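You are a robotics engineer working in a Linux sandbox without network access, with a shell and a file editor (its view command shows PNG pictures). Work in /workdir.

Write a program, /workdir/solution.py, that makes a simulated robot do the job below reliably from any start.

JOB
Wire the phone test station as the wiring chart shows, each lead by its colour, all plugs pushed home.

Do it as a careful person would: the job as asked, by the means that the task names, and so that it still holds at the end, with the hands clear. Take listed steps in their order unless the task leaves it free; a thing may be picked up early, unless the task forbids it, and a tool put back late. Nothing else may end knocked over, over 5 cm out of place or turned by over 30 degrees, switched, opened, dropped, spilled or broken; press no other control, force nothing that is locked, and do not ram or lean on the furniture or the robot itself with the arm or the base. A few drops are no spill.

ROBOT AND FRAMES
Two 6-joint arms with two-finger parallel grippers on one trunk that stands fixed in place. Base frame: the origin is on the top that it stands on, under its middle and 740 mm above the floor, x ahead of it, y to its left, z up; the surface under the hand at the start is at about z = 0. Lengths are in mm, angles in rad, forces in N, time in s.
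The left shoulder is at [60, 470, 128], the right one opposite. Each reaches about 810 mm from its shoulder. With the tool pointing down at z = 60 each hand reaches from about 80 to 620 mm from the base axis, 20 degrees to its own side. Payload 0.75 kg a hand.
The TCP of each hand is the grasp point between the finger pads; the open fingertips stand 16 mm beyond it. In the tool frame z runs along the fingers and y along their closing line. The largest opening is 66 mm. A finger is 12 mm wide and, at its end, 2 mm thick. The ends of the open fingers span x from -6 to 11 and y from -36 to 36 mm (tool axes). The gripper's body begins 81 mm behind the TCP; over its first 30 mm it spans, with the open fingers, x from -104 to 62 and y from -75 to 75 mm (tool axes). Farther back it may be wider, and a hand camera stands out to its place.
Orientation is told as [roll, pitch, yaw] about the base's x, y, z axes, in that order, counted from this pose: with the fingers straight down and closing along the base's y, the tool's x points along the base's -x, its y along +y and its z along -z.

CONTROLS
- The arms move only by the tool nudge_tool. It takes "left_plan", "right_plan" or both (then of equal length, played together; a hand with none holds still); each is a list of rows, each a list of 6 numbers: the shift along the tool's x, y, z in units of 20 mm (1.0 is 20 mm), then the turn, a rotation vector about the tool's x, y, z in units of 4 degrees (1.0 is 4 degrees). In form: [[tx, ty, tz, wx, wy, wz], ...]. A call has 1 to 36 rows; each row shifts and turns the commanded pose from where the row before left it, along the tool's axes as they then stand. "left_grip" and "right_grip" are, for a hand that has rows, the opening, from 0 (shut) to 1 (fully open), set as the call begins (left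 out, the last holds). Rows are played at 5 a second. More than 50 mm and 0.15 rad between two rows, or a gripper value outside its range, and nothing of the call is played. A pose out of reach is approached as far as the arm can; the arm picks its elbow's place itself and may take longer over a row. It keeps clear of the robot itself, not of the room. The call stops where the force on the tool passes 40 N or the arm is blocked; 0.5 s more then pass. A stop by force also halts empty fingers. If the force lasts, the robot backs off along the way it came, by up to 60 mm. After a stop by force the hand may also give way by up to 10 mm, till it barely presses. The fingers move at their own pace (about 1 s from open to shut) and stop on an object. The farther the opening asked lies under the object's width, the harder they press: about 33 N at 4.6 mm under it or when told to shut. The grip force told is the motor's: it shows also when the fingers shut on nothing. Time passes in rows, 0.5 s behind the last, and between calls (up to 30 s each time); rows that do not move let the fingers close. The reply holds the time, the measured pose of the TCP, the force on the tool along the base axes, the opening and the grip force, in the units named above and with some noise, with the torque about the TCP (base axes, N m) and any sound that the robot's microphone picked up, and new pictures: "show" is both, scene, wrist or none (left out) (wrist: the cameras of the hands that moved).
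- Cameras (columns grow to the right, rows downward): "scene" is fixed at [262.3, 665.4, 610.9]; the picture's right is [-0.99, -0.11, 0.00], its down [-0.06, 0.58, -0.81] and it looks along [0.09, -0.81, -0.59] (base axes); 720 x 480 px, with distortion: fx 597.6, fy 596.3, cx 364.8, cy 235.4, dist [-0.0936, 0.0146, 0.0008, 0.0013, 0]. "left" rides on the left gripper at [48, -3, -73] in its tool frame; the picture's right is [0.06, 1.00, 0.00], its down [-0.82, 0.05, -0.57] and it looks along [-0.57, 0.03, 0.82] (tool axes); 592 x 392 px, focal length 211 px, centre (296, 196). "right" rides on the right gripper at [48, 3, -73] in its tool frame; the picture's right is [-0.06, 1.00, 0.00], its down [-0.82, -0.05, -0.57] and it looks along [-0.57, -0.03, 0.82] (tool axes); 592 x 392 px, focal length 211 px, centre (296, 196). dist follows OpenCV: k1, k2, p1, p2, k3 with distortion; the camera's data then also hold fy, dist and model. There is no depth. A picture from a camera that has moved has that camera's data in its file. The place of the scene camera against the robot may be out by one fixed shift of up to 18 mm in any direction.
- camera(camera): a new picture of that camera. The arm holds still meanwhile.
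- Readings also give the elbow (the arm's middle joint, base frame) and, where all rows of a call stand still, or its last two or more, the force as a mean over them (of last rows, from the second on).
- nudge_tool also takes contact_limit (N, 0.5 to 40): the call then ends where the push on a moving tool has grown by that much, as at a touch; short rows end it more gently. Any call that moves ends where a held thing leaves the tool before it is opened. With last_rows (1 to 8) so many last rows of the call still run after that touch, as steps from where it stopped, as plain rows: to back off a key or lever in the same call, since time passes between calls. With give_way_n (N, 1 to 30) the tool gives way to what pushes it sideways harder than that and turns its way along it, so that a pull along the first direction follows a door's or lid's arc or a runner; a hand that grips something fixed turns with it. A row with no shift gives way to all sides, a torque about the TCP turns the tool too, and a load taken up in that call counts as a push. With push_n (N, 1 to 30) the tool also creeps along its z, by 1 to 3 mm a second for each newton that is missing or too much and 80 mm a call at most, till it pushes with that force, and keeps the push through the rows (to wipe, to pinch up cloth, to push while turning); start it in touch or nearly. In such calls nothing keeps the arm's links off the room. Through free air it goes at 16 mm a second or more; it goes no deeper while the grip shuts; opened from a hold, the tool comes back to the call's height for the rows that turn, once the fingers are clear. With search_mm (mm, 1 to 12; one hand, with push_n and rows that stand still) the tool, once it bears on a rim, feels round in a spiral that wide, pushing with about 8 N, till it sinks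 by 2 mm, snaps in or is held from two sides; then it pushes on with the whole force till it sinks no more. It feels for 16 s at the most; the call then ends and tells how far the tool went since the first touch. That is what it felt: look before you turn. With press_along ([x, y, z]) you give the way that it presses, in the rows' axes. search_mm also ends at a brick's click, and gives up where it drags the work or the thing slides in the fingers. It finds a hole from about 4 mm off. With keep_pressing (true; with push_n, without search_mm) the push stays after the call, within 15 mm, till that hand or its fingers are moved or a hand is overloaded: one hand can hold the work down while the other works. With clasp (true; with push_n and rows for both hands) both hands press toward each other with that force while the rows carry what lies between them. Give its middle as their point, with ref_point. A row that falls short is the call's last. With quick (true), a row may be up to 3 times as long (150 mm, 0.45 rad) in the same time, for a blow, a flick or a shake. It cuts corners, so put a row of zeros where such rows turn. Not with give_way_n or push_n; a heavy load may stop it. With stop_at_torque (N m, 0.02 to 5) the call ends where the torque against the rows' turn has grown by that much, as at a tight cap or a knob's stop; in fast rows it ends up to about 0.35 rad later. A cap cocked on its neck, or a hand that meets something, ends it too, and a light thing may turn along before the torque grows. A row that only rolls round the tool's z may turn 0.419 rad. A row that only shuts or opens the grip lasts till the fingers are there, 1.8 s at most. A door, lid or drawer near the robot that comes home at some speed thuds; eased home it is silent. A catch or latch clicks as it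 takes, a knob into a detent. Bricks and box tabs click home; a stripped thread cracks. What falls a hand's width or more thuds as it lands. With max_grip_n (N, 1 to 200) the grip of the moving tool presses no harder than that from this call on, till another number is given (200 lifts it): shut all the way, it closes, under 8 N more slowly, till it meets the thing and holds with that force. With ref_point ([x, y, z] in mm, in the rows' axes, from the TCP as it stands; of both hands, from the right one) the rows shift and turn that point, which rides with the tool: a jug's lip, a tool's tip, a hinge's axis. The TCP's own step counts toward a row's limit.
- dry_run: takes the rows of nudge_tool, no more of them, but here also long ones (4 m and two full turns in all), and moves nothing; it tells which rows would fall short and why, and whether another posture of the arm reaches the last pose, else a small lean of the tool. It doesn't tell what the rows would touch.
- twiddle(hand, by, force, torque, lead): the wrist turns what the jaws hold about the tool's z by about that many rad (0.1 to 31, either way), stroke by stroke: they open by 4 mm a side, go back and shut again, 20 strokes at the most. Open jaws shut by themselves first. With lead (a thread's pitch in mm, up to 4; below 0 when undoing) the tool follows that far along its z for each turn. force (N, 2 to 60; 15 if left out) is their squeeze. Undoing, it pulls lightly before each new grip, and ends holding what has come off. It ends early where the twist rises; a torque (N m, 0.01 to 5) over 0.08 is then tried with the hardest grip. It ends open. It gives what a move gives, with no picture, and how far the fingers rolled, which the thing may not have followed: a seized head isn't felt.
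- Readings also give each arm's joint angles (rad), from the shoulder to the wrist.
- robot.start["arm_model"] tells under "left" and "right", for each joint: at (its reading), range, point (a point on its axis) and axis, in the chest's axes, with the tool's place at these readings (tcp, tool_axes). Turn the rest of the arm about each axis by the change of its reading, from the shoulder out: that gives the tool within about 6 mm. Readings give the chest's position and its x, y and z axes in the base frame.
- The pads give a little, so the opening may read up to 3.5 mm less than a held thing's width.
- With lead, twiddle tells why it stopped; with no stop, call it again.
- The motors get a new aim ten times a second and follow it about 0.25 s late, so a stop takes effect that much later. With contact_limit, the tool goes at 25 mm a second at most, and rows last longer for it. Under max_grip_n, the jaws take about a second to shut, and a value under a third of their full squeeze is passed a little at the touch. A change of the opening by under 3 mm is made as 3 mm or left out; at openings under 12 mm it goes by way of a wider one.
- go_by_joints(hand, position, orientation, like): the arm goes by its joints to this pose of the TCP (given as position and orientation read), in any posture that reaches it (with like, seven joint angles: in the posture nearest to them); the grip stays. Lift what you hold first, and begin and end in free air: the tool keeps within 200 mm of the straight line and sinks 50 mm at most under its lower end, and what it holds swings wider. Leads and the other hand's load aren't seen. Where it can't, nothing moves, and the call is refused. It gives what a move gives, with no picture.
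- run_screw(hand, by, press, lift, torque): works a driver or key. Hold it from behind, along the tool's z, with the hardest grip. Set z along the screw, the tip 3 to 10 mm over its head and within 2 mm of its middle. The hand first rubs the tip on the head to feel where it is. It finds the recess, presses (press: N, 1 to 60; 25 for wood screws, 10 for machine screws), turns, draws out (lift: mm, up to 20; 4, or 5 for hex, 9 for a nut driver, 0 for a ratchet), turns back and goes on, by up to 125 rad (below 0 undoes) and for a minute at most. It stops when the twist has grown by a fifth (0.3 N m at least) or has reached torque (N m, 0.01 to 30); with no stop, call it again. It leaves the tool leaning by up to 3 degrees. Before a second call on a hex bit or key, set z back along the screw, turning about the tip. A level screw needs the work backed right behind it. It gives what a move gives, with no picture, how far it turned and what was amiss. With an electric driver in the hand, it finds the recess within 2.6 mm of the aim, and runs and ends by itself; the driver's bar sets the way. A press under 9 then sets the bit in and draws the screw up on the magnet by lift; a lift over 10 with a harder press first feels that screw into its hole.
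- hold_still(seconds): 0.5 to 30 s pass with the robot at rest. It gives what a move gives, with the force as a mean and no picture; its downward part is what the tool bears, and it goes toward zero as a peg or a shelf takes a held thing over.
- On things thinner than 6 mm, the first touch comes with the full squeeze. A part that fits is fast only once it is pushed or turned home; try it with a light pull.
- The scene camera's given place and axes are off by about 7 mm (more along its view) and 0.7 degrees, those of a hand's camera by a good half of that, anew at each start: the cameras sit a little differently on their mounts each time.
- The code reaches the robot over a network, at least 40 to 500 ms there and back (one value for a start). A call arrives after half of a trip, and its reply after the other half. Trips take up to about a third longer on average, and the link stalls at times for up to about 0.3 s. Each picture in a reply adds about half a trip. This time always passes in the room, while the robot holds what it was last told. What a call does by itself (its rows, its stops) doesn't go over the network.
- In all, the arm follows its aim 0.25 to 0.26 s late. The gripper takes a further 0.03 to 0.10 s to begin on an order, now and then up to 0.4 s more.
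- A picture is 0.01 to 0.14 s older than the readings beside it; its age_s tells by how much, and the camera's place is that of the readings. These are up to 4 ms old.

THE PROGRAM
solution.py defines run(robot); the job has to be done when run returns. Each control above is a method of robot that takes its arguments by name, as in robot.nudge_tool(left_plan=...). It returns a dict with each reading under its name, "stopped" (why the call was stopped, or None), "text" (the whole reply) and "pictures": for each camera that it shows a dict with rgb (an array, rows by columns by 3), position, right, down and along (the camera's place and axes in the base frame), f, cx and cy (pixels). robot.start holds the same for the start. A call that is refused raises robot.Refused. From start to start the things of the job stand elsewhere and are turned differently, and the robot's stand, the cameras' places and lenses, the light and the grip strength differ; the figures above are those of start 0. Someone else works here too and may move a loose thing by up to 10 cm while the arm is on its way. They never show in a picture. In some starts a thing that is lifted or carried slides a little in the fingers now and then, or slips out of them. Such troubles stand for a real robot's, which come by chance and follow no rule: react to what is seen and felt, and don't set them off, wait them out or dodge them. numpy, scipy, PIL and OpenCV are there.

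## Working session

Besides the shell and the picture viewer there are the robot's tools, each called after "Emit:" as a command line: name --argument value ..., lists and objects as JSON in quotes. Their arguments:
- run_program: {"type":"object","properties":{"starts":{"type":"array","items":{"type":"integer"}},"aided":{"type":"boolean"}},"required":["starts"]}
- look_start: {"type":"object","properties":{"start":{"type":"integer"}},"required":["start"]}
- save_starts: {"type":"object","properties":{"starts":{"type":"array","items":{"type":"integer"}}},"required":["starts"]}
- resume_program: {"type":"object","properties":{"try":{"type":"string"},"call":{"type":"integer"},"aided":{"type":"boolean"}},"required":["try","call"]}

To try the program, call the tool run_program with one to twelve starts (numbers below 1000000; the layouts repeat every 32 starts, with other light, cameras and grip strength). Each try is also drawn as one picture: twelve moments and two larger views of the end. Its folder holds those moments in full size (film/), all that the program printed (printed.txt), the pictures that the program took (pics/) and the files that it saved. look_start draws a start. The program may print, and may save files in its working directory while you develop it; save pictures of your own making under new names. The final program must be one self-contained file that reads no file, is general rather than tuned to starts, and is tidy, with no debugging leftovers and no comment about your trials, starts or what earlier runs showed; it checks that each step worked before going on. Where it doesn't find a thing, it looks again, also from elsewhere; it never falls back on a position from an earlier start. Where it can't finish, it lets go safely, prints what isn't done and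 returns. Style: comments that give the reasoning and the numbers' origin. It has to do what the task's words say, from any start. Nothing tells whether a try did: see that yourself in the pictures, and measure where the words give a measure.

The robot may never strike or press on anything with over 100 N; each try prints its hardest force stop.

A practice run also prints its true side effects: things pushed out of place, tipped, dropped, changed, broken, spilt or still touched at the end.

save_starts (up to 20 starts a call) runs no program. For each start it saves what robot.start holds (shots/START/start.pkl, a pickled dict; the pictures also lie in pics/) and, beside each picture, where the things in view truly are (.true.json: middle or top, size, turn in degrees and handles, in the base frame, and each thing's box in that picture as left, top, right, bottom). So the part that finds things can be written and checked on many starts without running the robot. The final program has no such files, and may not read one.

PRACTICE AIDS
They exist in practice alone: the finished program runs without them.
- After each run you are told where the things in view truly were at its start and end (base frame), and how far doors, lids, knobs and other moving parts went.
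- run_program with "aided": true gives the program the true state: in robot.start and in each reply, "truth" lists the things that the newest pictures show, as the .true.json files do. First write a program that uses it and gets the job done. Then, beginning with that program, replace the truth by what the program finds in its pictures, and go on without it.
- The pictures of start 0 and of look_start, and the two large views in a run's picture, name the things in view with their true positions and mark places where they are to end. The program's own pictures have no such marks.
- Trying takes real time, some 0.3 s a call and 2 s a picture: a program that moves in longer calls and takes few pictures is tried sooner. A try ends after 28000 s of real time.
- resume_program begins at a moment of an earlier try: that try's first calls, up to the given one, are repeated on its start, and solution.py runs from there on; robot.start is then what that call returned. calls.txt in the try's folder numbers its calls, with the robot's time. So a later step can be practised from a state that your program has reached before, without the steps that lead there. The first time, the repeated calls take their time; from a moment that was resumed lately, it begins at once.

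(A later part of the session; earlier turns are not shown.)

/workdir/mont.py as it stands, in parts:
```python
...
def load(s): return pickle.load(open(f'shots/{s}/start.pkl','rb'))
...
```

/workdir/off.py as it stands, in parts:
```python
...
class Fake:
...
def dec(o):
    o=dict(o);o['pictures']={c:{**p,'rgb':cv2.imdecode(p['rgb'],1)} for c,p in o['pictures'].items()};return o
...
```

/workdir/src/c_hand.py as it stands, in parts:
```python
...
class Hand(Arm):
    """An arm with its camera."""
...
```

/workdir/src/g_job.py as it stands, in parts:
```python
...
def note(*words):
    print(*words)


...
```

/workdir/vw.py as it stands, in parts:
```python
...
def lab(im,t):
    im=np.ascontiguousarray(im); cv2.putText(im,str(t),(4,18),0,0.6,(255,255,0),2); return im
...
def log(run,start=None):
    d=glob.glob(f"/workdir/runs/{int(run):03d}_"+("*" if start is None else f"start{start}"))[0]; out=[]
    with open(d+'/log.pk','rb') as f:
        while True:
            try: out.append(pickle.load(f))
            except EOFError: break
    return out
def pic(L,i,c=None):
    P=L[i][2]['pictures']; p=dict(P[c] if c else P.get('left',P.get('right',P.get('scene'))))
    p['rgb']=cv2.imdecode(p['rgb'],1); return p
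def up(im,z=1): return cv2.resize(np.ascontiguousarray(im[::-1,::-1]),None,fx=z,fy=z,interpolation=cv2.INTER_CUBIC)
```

View /workdir/start0/pics/000_scene.png

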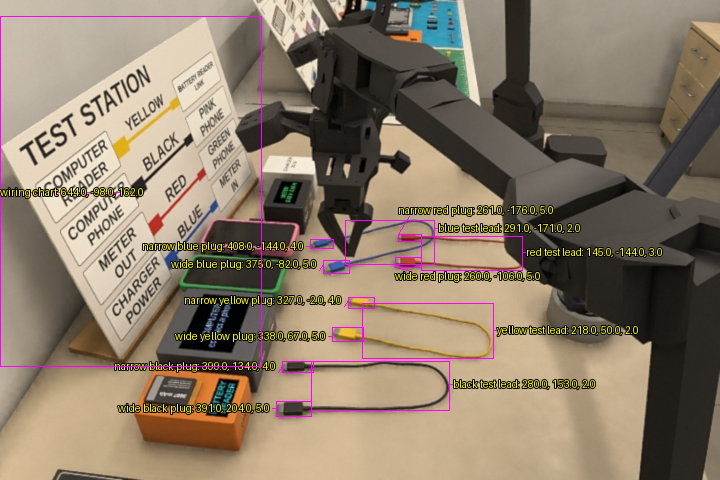

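```bash
cd /workdir; ls runs/012_start2 runs/012_start2/film; cat runs/012_start2/printed.txt | cut -c1-200; tail -5 runs/012_start2/calls.txt; ls shots | wc -l; ls shots/3 shots/3/pics; cat shots/3/pics/000_scene.true.json | head -c 2500
```

```text
runs/012_start2:
calls.txt
film
film.png
log.pk
pics
printed.txt
solution.py

runs/012_start2/film:
00_0s.png
01_13s.png
02_26s.png
03_39s.png
04_52s.png
05_68s.png
06_79s.png
07_96s.png
08_108s.png
09_116s.png
10_140s.png
11_151s.png
6 yellow computer READER [298. 166.   5.] -9.0 0.86 left 0.5 None
   close 8 1.0 1.0 [ 1.18 -1.15 -0.79] 3.448179787983611 [0.23 0.49 0.08]
   down [1.28 0.08 1.48] 1.4754195502621457
   held 11 1.0 0.5 [-0.93 -0.    0.73 -0.04  1.91  0.08] 15.7
   socket 0.77 (np.int64(41), 43) [-0.   -0.37  0.19]
   held 12 1.0 0.5 [ 0.72 -0.02 -0.43 -0.02 -0.49  0.04] 15.7
   socket 0.6 (np.int64(60), 63) None
   nose [-5.79 -0.2  -0.03]
   nose [-1.98 -0.15  0.52]
   push 15 [ 1.23 -0.77 -0.54  0.36  2.77 -0.8 ] snap [7.1, 0.2, 0.3] stopped in row 3 (left hand): it sank and bears again, or is held from two sides
17 yellow battery reader LINK [287.  96.   4.] -9.0 0.92 left 0.5 None
   close 19 1.0 1.0 [ 0.12 -0.22  0.04] 4.150889952354507 [0.57 0.71 0.16]
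   down [-0.93  0.05 -0.56] -0.5634868055135449
   held 22 1.0 0.4 [-0.24  0.01  0.48 -0.01  0.97  0.02] 11.3
   socket 0.93 (np.int64(33), 40) [ 0.   -1.49  0.55]
   held 23 1.0 0.4 [ 1.1   0.01 -0.76 -0.    1.32  0.04] 11.3
   socket 0.86 (np.int64(41), 49) None
   nose [-5.62  0.49  0.58]
   nose [-2.84 -0.09  0.68]
   push 26 [-0.89 -0.14  0.35  0.3   2.62 -0.45] snap [6.0, 0.5, 0.8] stopped in row 3 (left hand): it sank and bears again, or is held from two sides
32 blue charger POWER [297.  37.   4.] 6.0 0.76 right 0.5 None
   close 34 1.0 1.0 [ 1.34  0.26 -0.91] 3.3611835803530243 [-1.26  1.81  0.31]
   down [-2.21  3.01  1.59] 1.605838742156223
   held 38 0.92 0.42 [ 0.11 -0.2   0.14  0.09  3.68  0.03] 15.7
   socket 0.97 (np.int64(38), 44) [ 0.01 -0.51 -0.11]
   held 39 0.92 0.42 [-1.15  0.02  0.13 -0.15  0.19  0.01] 15.7
   socket 0.79 (np.int64(48), 56) [ 0.   -0.12  0.36]
   nose [-5.24  2.56  0.08]
   nose [-3.82  2.4   0.12]
   push 42 [-0.5   0.37 -0.69 -0.27  2.88  0.95] snap [6.3, 0.3, 1.1] stopped in row 3 (right hand): it sank and bears again, or is held from two side
44 blue meter IN [306. -34.   4.] 7.0 0.87 right 0.5 None
46 blue meter IN [267. -90.   4.] 61.0 0.75 right 0.5 None
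   close 48 1.0 1.0 [-0.75 -0.31  0.67] 4.624074194195363 [-0.13  1.12  0.22]
   down [ 2.1  -1.82  0.16] 0.15594884008279308
   held 51 1.0 0.4 [-0.8  -0.11  1.89  0.02 -0.07  0.04] 11.3
   socket 0.81 (np.int64(62), 73) None
   held 52 1.0 0.4 [-2.13  0.12  1.06  0.02  0.08 -0.05] 11.3
   socket 0.65 (np.int64(77), 83) None
   nose [-5.28  0.16  0.35]
   nose [-5.35  1.89 -0.78]
   push 55 [-5.54  0.29  2.74  0.15  2.24  1.46] snap [6.9, -2.2, 3.9] stopped in row 3 (right hand): it sank and bears again, or is held from two side
57 red meter OUT [ 204. -188.    4.] 37.0 0.68 right 0.5 None
58 red meter OUT [ 220. -204.    4.] 31.0 0.54 right 0.5 None
   close 60 0.79 1.0 [ 1.09  0.9  -2.36] 1.9686762535864064 [-0.96  1.57  0.03]
   down [4.33 2.71 1.5 ] 1.946520061247842
Traceback (most recent call last):
  File "solution.py", line 1119, in run
    _run(_Rec(robot))
    ~~~~^^^^^^^^^^^^^
  File "solution.py", line 1099, in run
    Job(robot).run()
    ~~~~~~~~~~~~~~^^
  File "solution.py", line 1094, in run
    self.connect(colour, SOCKETS[name])
    ~~~~~~~~~~~~^^^^^^^^^^^^^^^^^^^^^^^
  File "solution.py", line 1082, in connect
    held = self.pick(hand, plug, lean)
  File "solution.py", line 1017, in pick
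    self.check_grip(hand, plug.kind)
    ~~~~~~~~~~~~~~~^^^^^^^^^^^^^^^^^
  File "solution.py", line 1023, in check_grip
    raise Setback(f"the fingers are {hand.opening} mm apart, which isn't the plug's width")
<run_path>.Setback: the fingers are 18.3 mm apart, which isn't the plug's width
59 139.9 s nudge_tool
60 141.5 s nudge_tool
61 143.1 s nudge_tool
62 144.1 s nudge_tool
63 150.5 s nudge_tool
40
shots/3:
pics
start.pkl

shots/3/pics:
000_left.json
000_left.png
000_left.true.json
000_right.json
000_right.png
000_right.true.json
000_scene.json
000_scene.png
000_scene.true.json
{"time_s": 0.0, "things": [{"name": "yellow test lead", "centre": [97.0, 99.0, 2.0], "corners": [[18.0, 104.0, 2.0], [38.0, 56.0, 2.0], [198.0, 88.0, 4.0], [182.0, 156.0, 5.0]], "top_z": 5.0, "box": [380, 271, 468, 301]}, {"name": "wide yellow plug", "centre": [202.0, 161.0, 5.0], "size": [17.0, 9.0, 43.0], "yaw": -76.0, "tilt": 90, "foot_top_z": [0.0, 9.0], "box": [353, 294, 384, 306]}, {"name": "narrow yellow plug", "centre": [217.0, 92.0, 4.0], "size": [12.0, 8.0, 40.0], "yaw": -76.0, "tilt": 90, "foot_top_z": [0.0, 8.0], "box": [353, 270, 380, 279]}, {"name": "black test lead", "centre": [159.0, 314.0, 2.0], "corners": [[86.0, 297.0, 2.0], [250.0, 268.0, 4.0], [258.0, 337.0, 5.0], [88.0, 344.0, 2.0]], "top_z": 5.0, "box": [296, 342, 435, 407]}, {"name": "wide black plug", "centre": [279.0, 335.0, 5.0], "size": [17.0, 9.0, 43.0], "yaw": -97.0, "tilt": 90, "foot_top_z": [0.0, 9.0], "box": [261, 367, 297, 384]}, {"name": "narrow black plug", "centre": [269.0, 265.0, 4.0], "size": [12.0, 8.0, 40.0], "yaw": -97.0, "tilt": 90, "foot_top_z": [0.0, 8.0], "box": [288, 334, 319, 346]}, {"name": "red test lead", "centre": [107.0, -234.0, 2.0], "corners": [[32.0, -220.0, 2.0], [45.0, -272.0, 2.0], [207.0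, -253.0, 4.0], [196.0, -184.0, 5.0]], "top_z": 5.0, "box": [401, 188, 477, 206]}, {"name": "wide red plug", "centre": [216.0, -181.0, 5.0], "size": [17.0, 9.0, 43.0], "yaw": -81.0, "tilt": 90, "foot_top_z": [0.0, 9.0], "box": [380, 199, 401, 206]}, {"name": "narrow red plug", "centre": [226.0, -250.0, 4.0], "size": [12.0, 8.0, 40.0], "yaw": -81.0, "tilt": 90, "foot_top_z": [0.0, 8.0], "box": [380, 186, 401, 191]}, {"name": "blue test lead", "centre": [151.0, -72.0, 2.0], "corners": [[76.0, -89.0, 2.0], [242.0, -119.0, 4.0], [251.0, -49.0, 5.0], [93.0, -35.0, 2.0]], "top_z": 5.0, "box": [361, 214, 467, 246]}, {"name": "wide blue plug", "centre": [271.0, -52.0, 5.0], "size": [17.0, 9.0, 43.0], "yaw": -97.0, "tilt": 90, "foot_top_z": [0.0, 9.0], "box": [338, 225, 362, 235]}, {"name": "narrow blue plug", "centre": [261.0, -121.0, 4.0], "size": [12.0, 8.0, 40.0], "yaw": -97.0, "tilt": 90, "foot_top_z": [0.0, 8.0], "box": [352, 210, 373, 217]}, {"name": "wiring chart", "centre": [533.0, 94.0, 162.0], "size": [500.0, 90.0, 324.0], "yaw": -91.0, "tilt": 0, "foot_top_z": [0.0, 324.0], "box": [-7, 30, 254, 361]}]}
```

View /workdir/runs/012_start2/film.png

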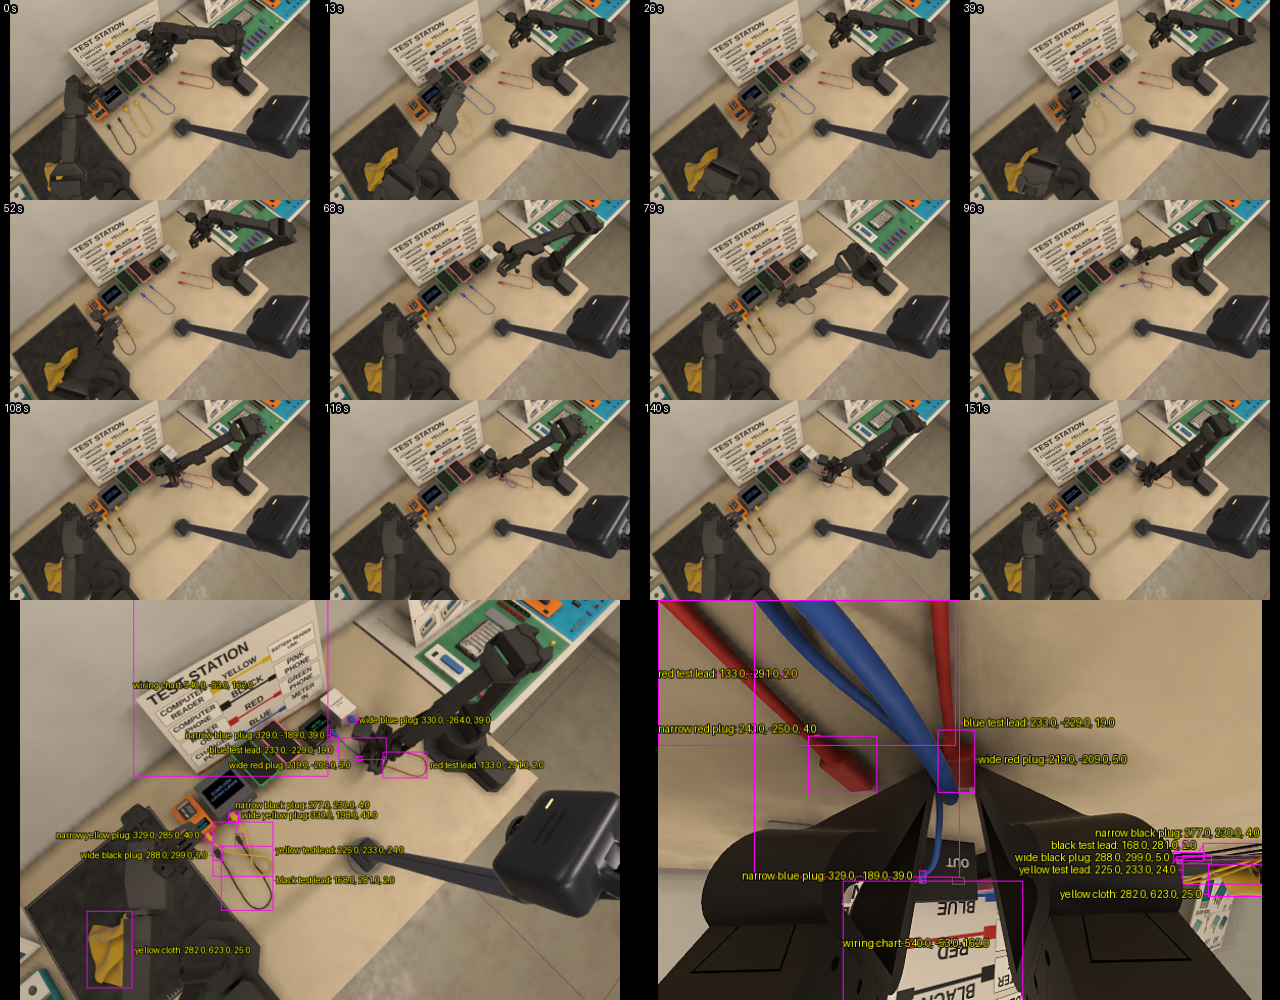

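```bash
cd /workdir; cat > t3.py <<'EOF'
import json,glob,numpy as np,cv2
ims=[]
st={}
for s in range(32):
    T={}
    for f in glob.glob(f'shots/{s}/pics/*.true.json'):
        for t in json.load(open(f))['things']: T[t['name']]=t
    print(s, ' '.join(f"{n.split()[1][:3]}{n[0].upper()}({T[n]['centre'][0]:.0f},{T[n]['centre'][1]:.0f},{(T[n]['yaw']+90+180)%360-180:.0f})" for c in ('black','yellow','blue','red') for k in ('wide','narrow') for n in [f'{k} {c} plug'] if n in T), 'chart',T.get('wiring chart',{}).get('centre'))
EOF
python3 t3.py
```

```text
0 blaW(391,204,8) blaN(399,134,8) yelW(338,67,-9) yelN(327,-2,-9) bluW(375,-82,30) bluN(408,-144,30) redW(260,-106,2) redN(261,-176,2) chart [644.0, -98.0, 162.0]
1 blaW(270,299,-18) blaN(247,233,-18) yelW(241,129,-3) yelN(236,60,-3) bluW(268,-75,29) bluN(301,-138,29) redW(225,-178,21) redN(249,-244,21) chart [542.0, 12.0, 162.0]
2 blaW(288,299,-8) blaN(277,230,-8) yelW(302,162,-10) yelN(288,93,-10) bluW(297,31,6) bluN(303,-39,6) redW(203,-192,35) redN(243,-250,35) chart [540.0, -53.0, 162.0]
3 blaW(279,335,-7) blaN(269,265,-7) yelW(202,161,14) yelN(217,92,14) bluW(271,-52,-7) bluN(261,-121,-7) redW(216,-181,9) redN(226,-250,9) chart [533.0, 94.0, 162.0]
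4 blaW(287,316,4) blaN(290,246,4) yelW(266,124,-5) yelN(258,55,-5) bluW(199,82,-18) bluN(177,14,-15) redW(285,-171,-2) redN(282,-241,-2) chart [575.0, 80.0, 162.0]
5 blaW(369,292,31) blaN(401,230,31) yelW(323,136,-20) yelN(305,67,-18) bluW(291,3,-17) bluN(270,-64,-17) redW(272,-118,0) redN(271,-188,0) chart [646.0, -65.0, 162.0]
6 blaW(280,294,-15) blaN(261,227,-15) yelW(294,184,-20) yelN(268,119,-20) bluW(376,24,-16) bluN(355,-43,-16) redW(320,-111,-11) redN(305,-179,-11) chart [611.0, 11.0, 162.0]
7 blaW(283,299,-17) blaN(262,232,-17) yelW(298,135,-30) yelN(262,76,-30) bluW(281,-39,0) bluN(280,-109,0) redW(137,-135,24) redN(165,-200,24) chart [576.0, 58.0, 162.0]
8 blaW(332,283,-26) blaN(301,221,-26) yelW(318,139,16) yelN(336,71,16) bluW(257,9,37) bluN(295,-50,37) redW(208,-78,-8) redN(189,-151,-7) chart [591.0, 62.0, 162.0]
9 blaW(263,306,-5) blaN(255,237,-5) yelW(247,178,-25) yelN(216,116,-25) bluW(303,98,-7) bluN(293,29,-7) redW(299,-75,-2) redN(296,-144,-2) chart [550.0, 128.0, 162.0]
10 blaW(327,179,-30) blaN(292,119,-30) yelW(309,38,6) yelN(316,-32,6) bluW(257,-19,-8) bluN(246,-89,-8) redW(304,-193,-31) redN(266,-253,-31) chart [625.0, 16.0, 162.0]
11 blaW(254,295,-4) blaN(247,225,-4) yelW(297,125,-33) yelN(258,67,-34) bluW(224,-19,21) bluN(248,-84,19) redW(236,-167,-9) redN(229,-229,-12) chart [534.0, 56.0, 162.0]
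12 blaW(368,205,25) blaN(398,142,25) yelW(385,6,-36) yelN(342,-50,-35) bluW(335,-103,-29) bluN(300,-164,-29) redW(281,-231,-34) redN(240,-289,-34) chart [667.0, -74.0, 162.0]
13 blaW(245,271,16) blaN(263,203,16) yelW(236,86,26) yelN(266,23,26) bluW(308,-65,-7) bluN(293,-128,-5) redW(301,-187,-31) redN(256,-238,-35) chart [550.0, 73.0, 162.0]
14 blaW(239,284,-11) blaN(183,231,-11) yelW(250,145,-20) yelN(218,85,-27) bluW(315,-28,-30) bluN(278,-87,-30) redW(208,-127,18) redN(228,-194,18) chart [575.0, 6.0, 162.0]
15 blaW(235,325,19) blaN(256,259,19) yelW(192,107,-19) yelN(168,41,-19) bluW(203,-35,19) bluN(232,-100,23) redW(131,-118,-16) redN(114,-190,-16) chart [516.0, -37.0, 162.0]
16 blaW(234,255,-2) blaN(230,185,-2) yelW(241,117,7) yelN(249,48,7) bluW(205,-6,32) bluN(241,-66,32) redW(269,-178,18) redN(290,-245,18) chart [572.0, 30.0, 162.0]
17 blaW(368,218,-4) blaN(351,159,-6) yelW(336,96,-35) yelN(329,44,-29) bluW(324,-43,30) bluN(358,-105,30) redW(292,-93,-10) redN(279,-161,-10) chart [670.0, -73.0, 162.0]
18 blaW(373,237,-16) blaN(353,170,-16) yelW(415,92,-27) yelN(382,30,-26) bluW(277,101,6) bluN(282,28,5) redW(322,-127,-1) redN(319,-197,-1) chart [666.0, -16.0, 162.0]
19 blaW(311,304,-14) blaN(293,236,-14) yelW(299,121,-28) yelN(265,60,-28) bluW(256,14,-23) bluN(227,-50,-23) redW(246,-115,-12) redN(230,-183,-12) chart [594.0, 91.0, 162.0]
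20 blaW(342,248,-36) blaN(299,192,-36) yelW(343,103,-9) yelN(292,29,-5) bluW(268,72,2) bluN(273,1,5) redW(313,-108,-7) redN(303,-177,-7) chart [662.0, 83.0, 162.0]
21 blaW(374,237,-35) blaN(333,181,-35) yelW(396,130,-16) yelN(375,63,-16) bluW(295,90,-4) bluN(288,20,-4) redW(282,-50,26) redN(311,-113,26) chart [646.0, -21.0, 162.0]
22 blaW(189,328,34) blaN(226,269,34) yelW(243,178,16) yelN(261,111,16) bluW(108,129,-18) bluN(86,62,-18) redW(193,-132,-2) redN(189,-202,-2) chart [527.0, 144.0, 162.0]
23 blaW(229,202,-12) blaN(213,134,-12) yelW(184,77,-28) yelN(148,16,-28) bluW(278,10,-17) bluN(256,-57,-17) redW(164,-177,31) redN(199,-237,31) chart [515.0, 5.0, 162.0]
24 blaW(360,269,-35) blaN(317,214,-35) yelW(330,130,33) yelN(368,71,33) bluW(363,-6,30) bluN(397,-67,30) redW(286,-143,31) redN(321,-204,31) chart [659.0, 72.0, 162.0]
25 blaW(255,250,31) blaN(289,189,31) yelW(231,87,28) yelN(263,25,28) bluW(268,-74,18) bluN(289,-141,18) redW(178,-100,-16) redN(157,-167,-16) chart [551.0, -91.0, 162.0]
26 blaW(335,225,-31) blaN(298,165,-31) yelW(333,58,37) yelN(374,1,37) bluW(295,-62,-19) bluN(271,-128,-19) redW(327,-202,-3) redN(322,-272,-3) chart [609.0, -51.0, 162.0]
27 blaW(265,225,0) blaN(264,155,0) yelW(242,97,11) yelN(254,28,11) bluW(215,-38,36) bluN(253,-97,36) redW(222,-208,-6) redN(239,-258,-3) chart [551.0, 85.0, 162.0]
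28 blaW(310,228,-18) blaN(287,162,-18) yelW(314,58,8) yelN(322,-11,8) bluW(212,-21,14) bluN(228,-89,14) redW(262,-185,31) redN(298,-246,31) chart [614.0, 31.0, 162.0]
29 blaW(236,224,13) blaN(252,156,11) yelW(235,114,-4) yelN(232,44,-1) bluW(256,-15,5) bluN(262,-85,5) redW(201,-60,19) redN(219,-128,17) chart [535.0, -21.0, 162.0]
30 blaW(304,241,-31) blaN(268,181,-31) yelW(305,110,-17) yelN(284,43,-17) bluW(288,-24,20) bluN(311,-90,20) redW(232,-94,17) redN(251,-161,17) chart [619.0, -10.0, 162.0]
31 blaW(287,195,4) blaN(291,125,4) yelW(294,67,-10) yelN(281,-2,-10) bluW(270,-46,26) bluN(300,-109,26) redW(203,-99,-1) redN(202,-169,-1) chart [605.0, 54.0, 162.0]
```

```bash
cd /workdir
cat > t3.py <<'EOF'
from off import *
L=log(12)
R=Fake(dec(L[0][2]))
for s in ('left','right'):
    H=Hand(R,s); print(s,H.limits.round(2).tolist())
print(L[15][1].keys(), L[15][2]['text'])
print(L[9][2]['text'][:600])
ims=[lab(up(pic(L,i)['rgb']),i) for i in (7,8,11,12,57,58,59,60,48) if L[i][2].get('pictures')]
ims=[cv2.resize(i,None,fx=.75,fy=.75,interpolation=cv2.INTER_AREA) for i in ims]
while len(ims)%3: ims.append(ims[0]*0)
cv2.imwrite('view/a.png',np.vstack([np.hstack(ims[k:k+3]) for k in range(0,len(ims),3)])[...,::-1])
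EOF
python3 t3.py; cat mont.py
```

```text
left [[-3.05, 3.05], [-1.82, 1.22], [0.03, 3.11], [-3.05, 3.05], [-1.83, 2.2], [-3.05, 3.05]]
right [[-3.05, 3.05], [-1.82, 1.22], [0.03, 3.11], [-3.05, 3.05], [-1.83, 2.2], [-3.05, 3.05]]
dict_keys(['left_plan', 'push_n', 'search_mm', 'press_along']) t: 38.6
left_position: [331.4, 196.6, 55.9]
left_orientation: [0.005, -0.485, -0.021]
left_contact_force: [1.2, -1.7, -5.0]
left_mean force: [-9.74, 3.91, 1.99]
left_moment: [-0.15, -0.01, -0.04]
left_gripper_width: 15.7
left_grip_force: 31.9
left_joint angles: [0.991, 0.106, 0.0, 2.138, -0.632, 0.716, 1.417]
left_elbow: [110.2, 394.0, 419.8]
right_position: [275.1, -352.3, 196.2]
right_orientation: [-0.051, -0.122, 0.026]
right_contact_force: [-0.5, 1.0, -0.2]
right_mean force: [0.3, 0.4, 0.09]
right_moment: [0.0, -0.03, 0.01]
right_gripper_width: 66.1
right_grip_force: 0.0
right_joint angles: [0.59, -0.424, 0.0, 2.101, -0.11, 1.389, 0.581]
right_elbow: [2.0, -508.9, 425.8]
left joints allow a turn about the tool's z of: [4.363, -1.571]
the left tool went since the first touch: [7.1, 0.2, 0.3]
chest position: [-0.2, -0.0, 127.9]
chest axes: [[1.0, -0.0001, -0.0001], [0.0001, 1.0, 0.0], [0.0001, 0.0, 1.0]]
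heard: snap
stopped in row 3 (left hand): it sank and bears again, or is held from two sides; the commanded pose is now the measured one
t: 21.6
left_position: [301.6, 160.7, 19.1]
left_orientation: [-0.005, -0.512, -0.167]
left_contact_force: [-5.0, 2.2, 10.7]
left_moment: [0.18, 0.06, 0.06]
left_gripper_width: 31.0
left_grip_force: 0.4
left_joint angles: [1.108, 0.202, 0.0, 2.175, -0.784, 0.588, 1.566]
left_elbow: [113.1, 363.9, 409.9]
right_position: [275.6, -351.7, 196.5]
right_orientation: [-0.05, -0.124, 0.028]
right_contact_force: [0.9, 0.3, -0.1]
right_moment: [-0.01, -0.03, -0.02]
right_gripper_width: 66.1
right_grip_force: 0.0
right_joint angles: [0.59, -0.422, 0.0, 2.1, -0.11, 1.389, 0.581]
right_elbow: [3.2, -508.2,
import cv2,numpy as np,pickle,sys
def load(s): return pickle.load(open(f'shots/{s}/start.pkl','rb'))
def montage(ims,cols,path):
    h=max(i.shape[0] for i in ims);w=max(i.shape[1] for i in ims)
    rows=(len(ims)+cols-1)//cols
    M=np.zeros((rows*h,cols*w,3),np.uint8)
    for k,i in enumerate(ims):
        M[k//cols*h:k//cols*h+i.shape[0],k%cols*w:k%cols*w+i.shape[1]]=i
    cv2.imwrite(path,M[...,::-1])
if __name__=='__main__':
  for g in range(6):
    ims=[]
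    for s in range(g*6,g*6+6):
        im=load(s)['pictures']['scene']['rgb'].copy()
        cv2.putText(im,str(s),(680,30),0,0.8,(255,255,0),2)
        ims.append(im)
    montage(ims,2,f'view/scenes{g}.png')
```

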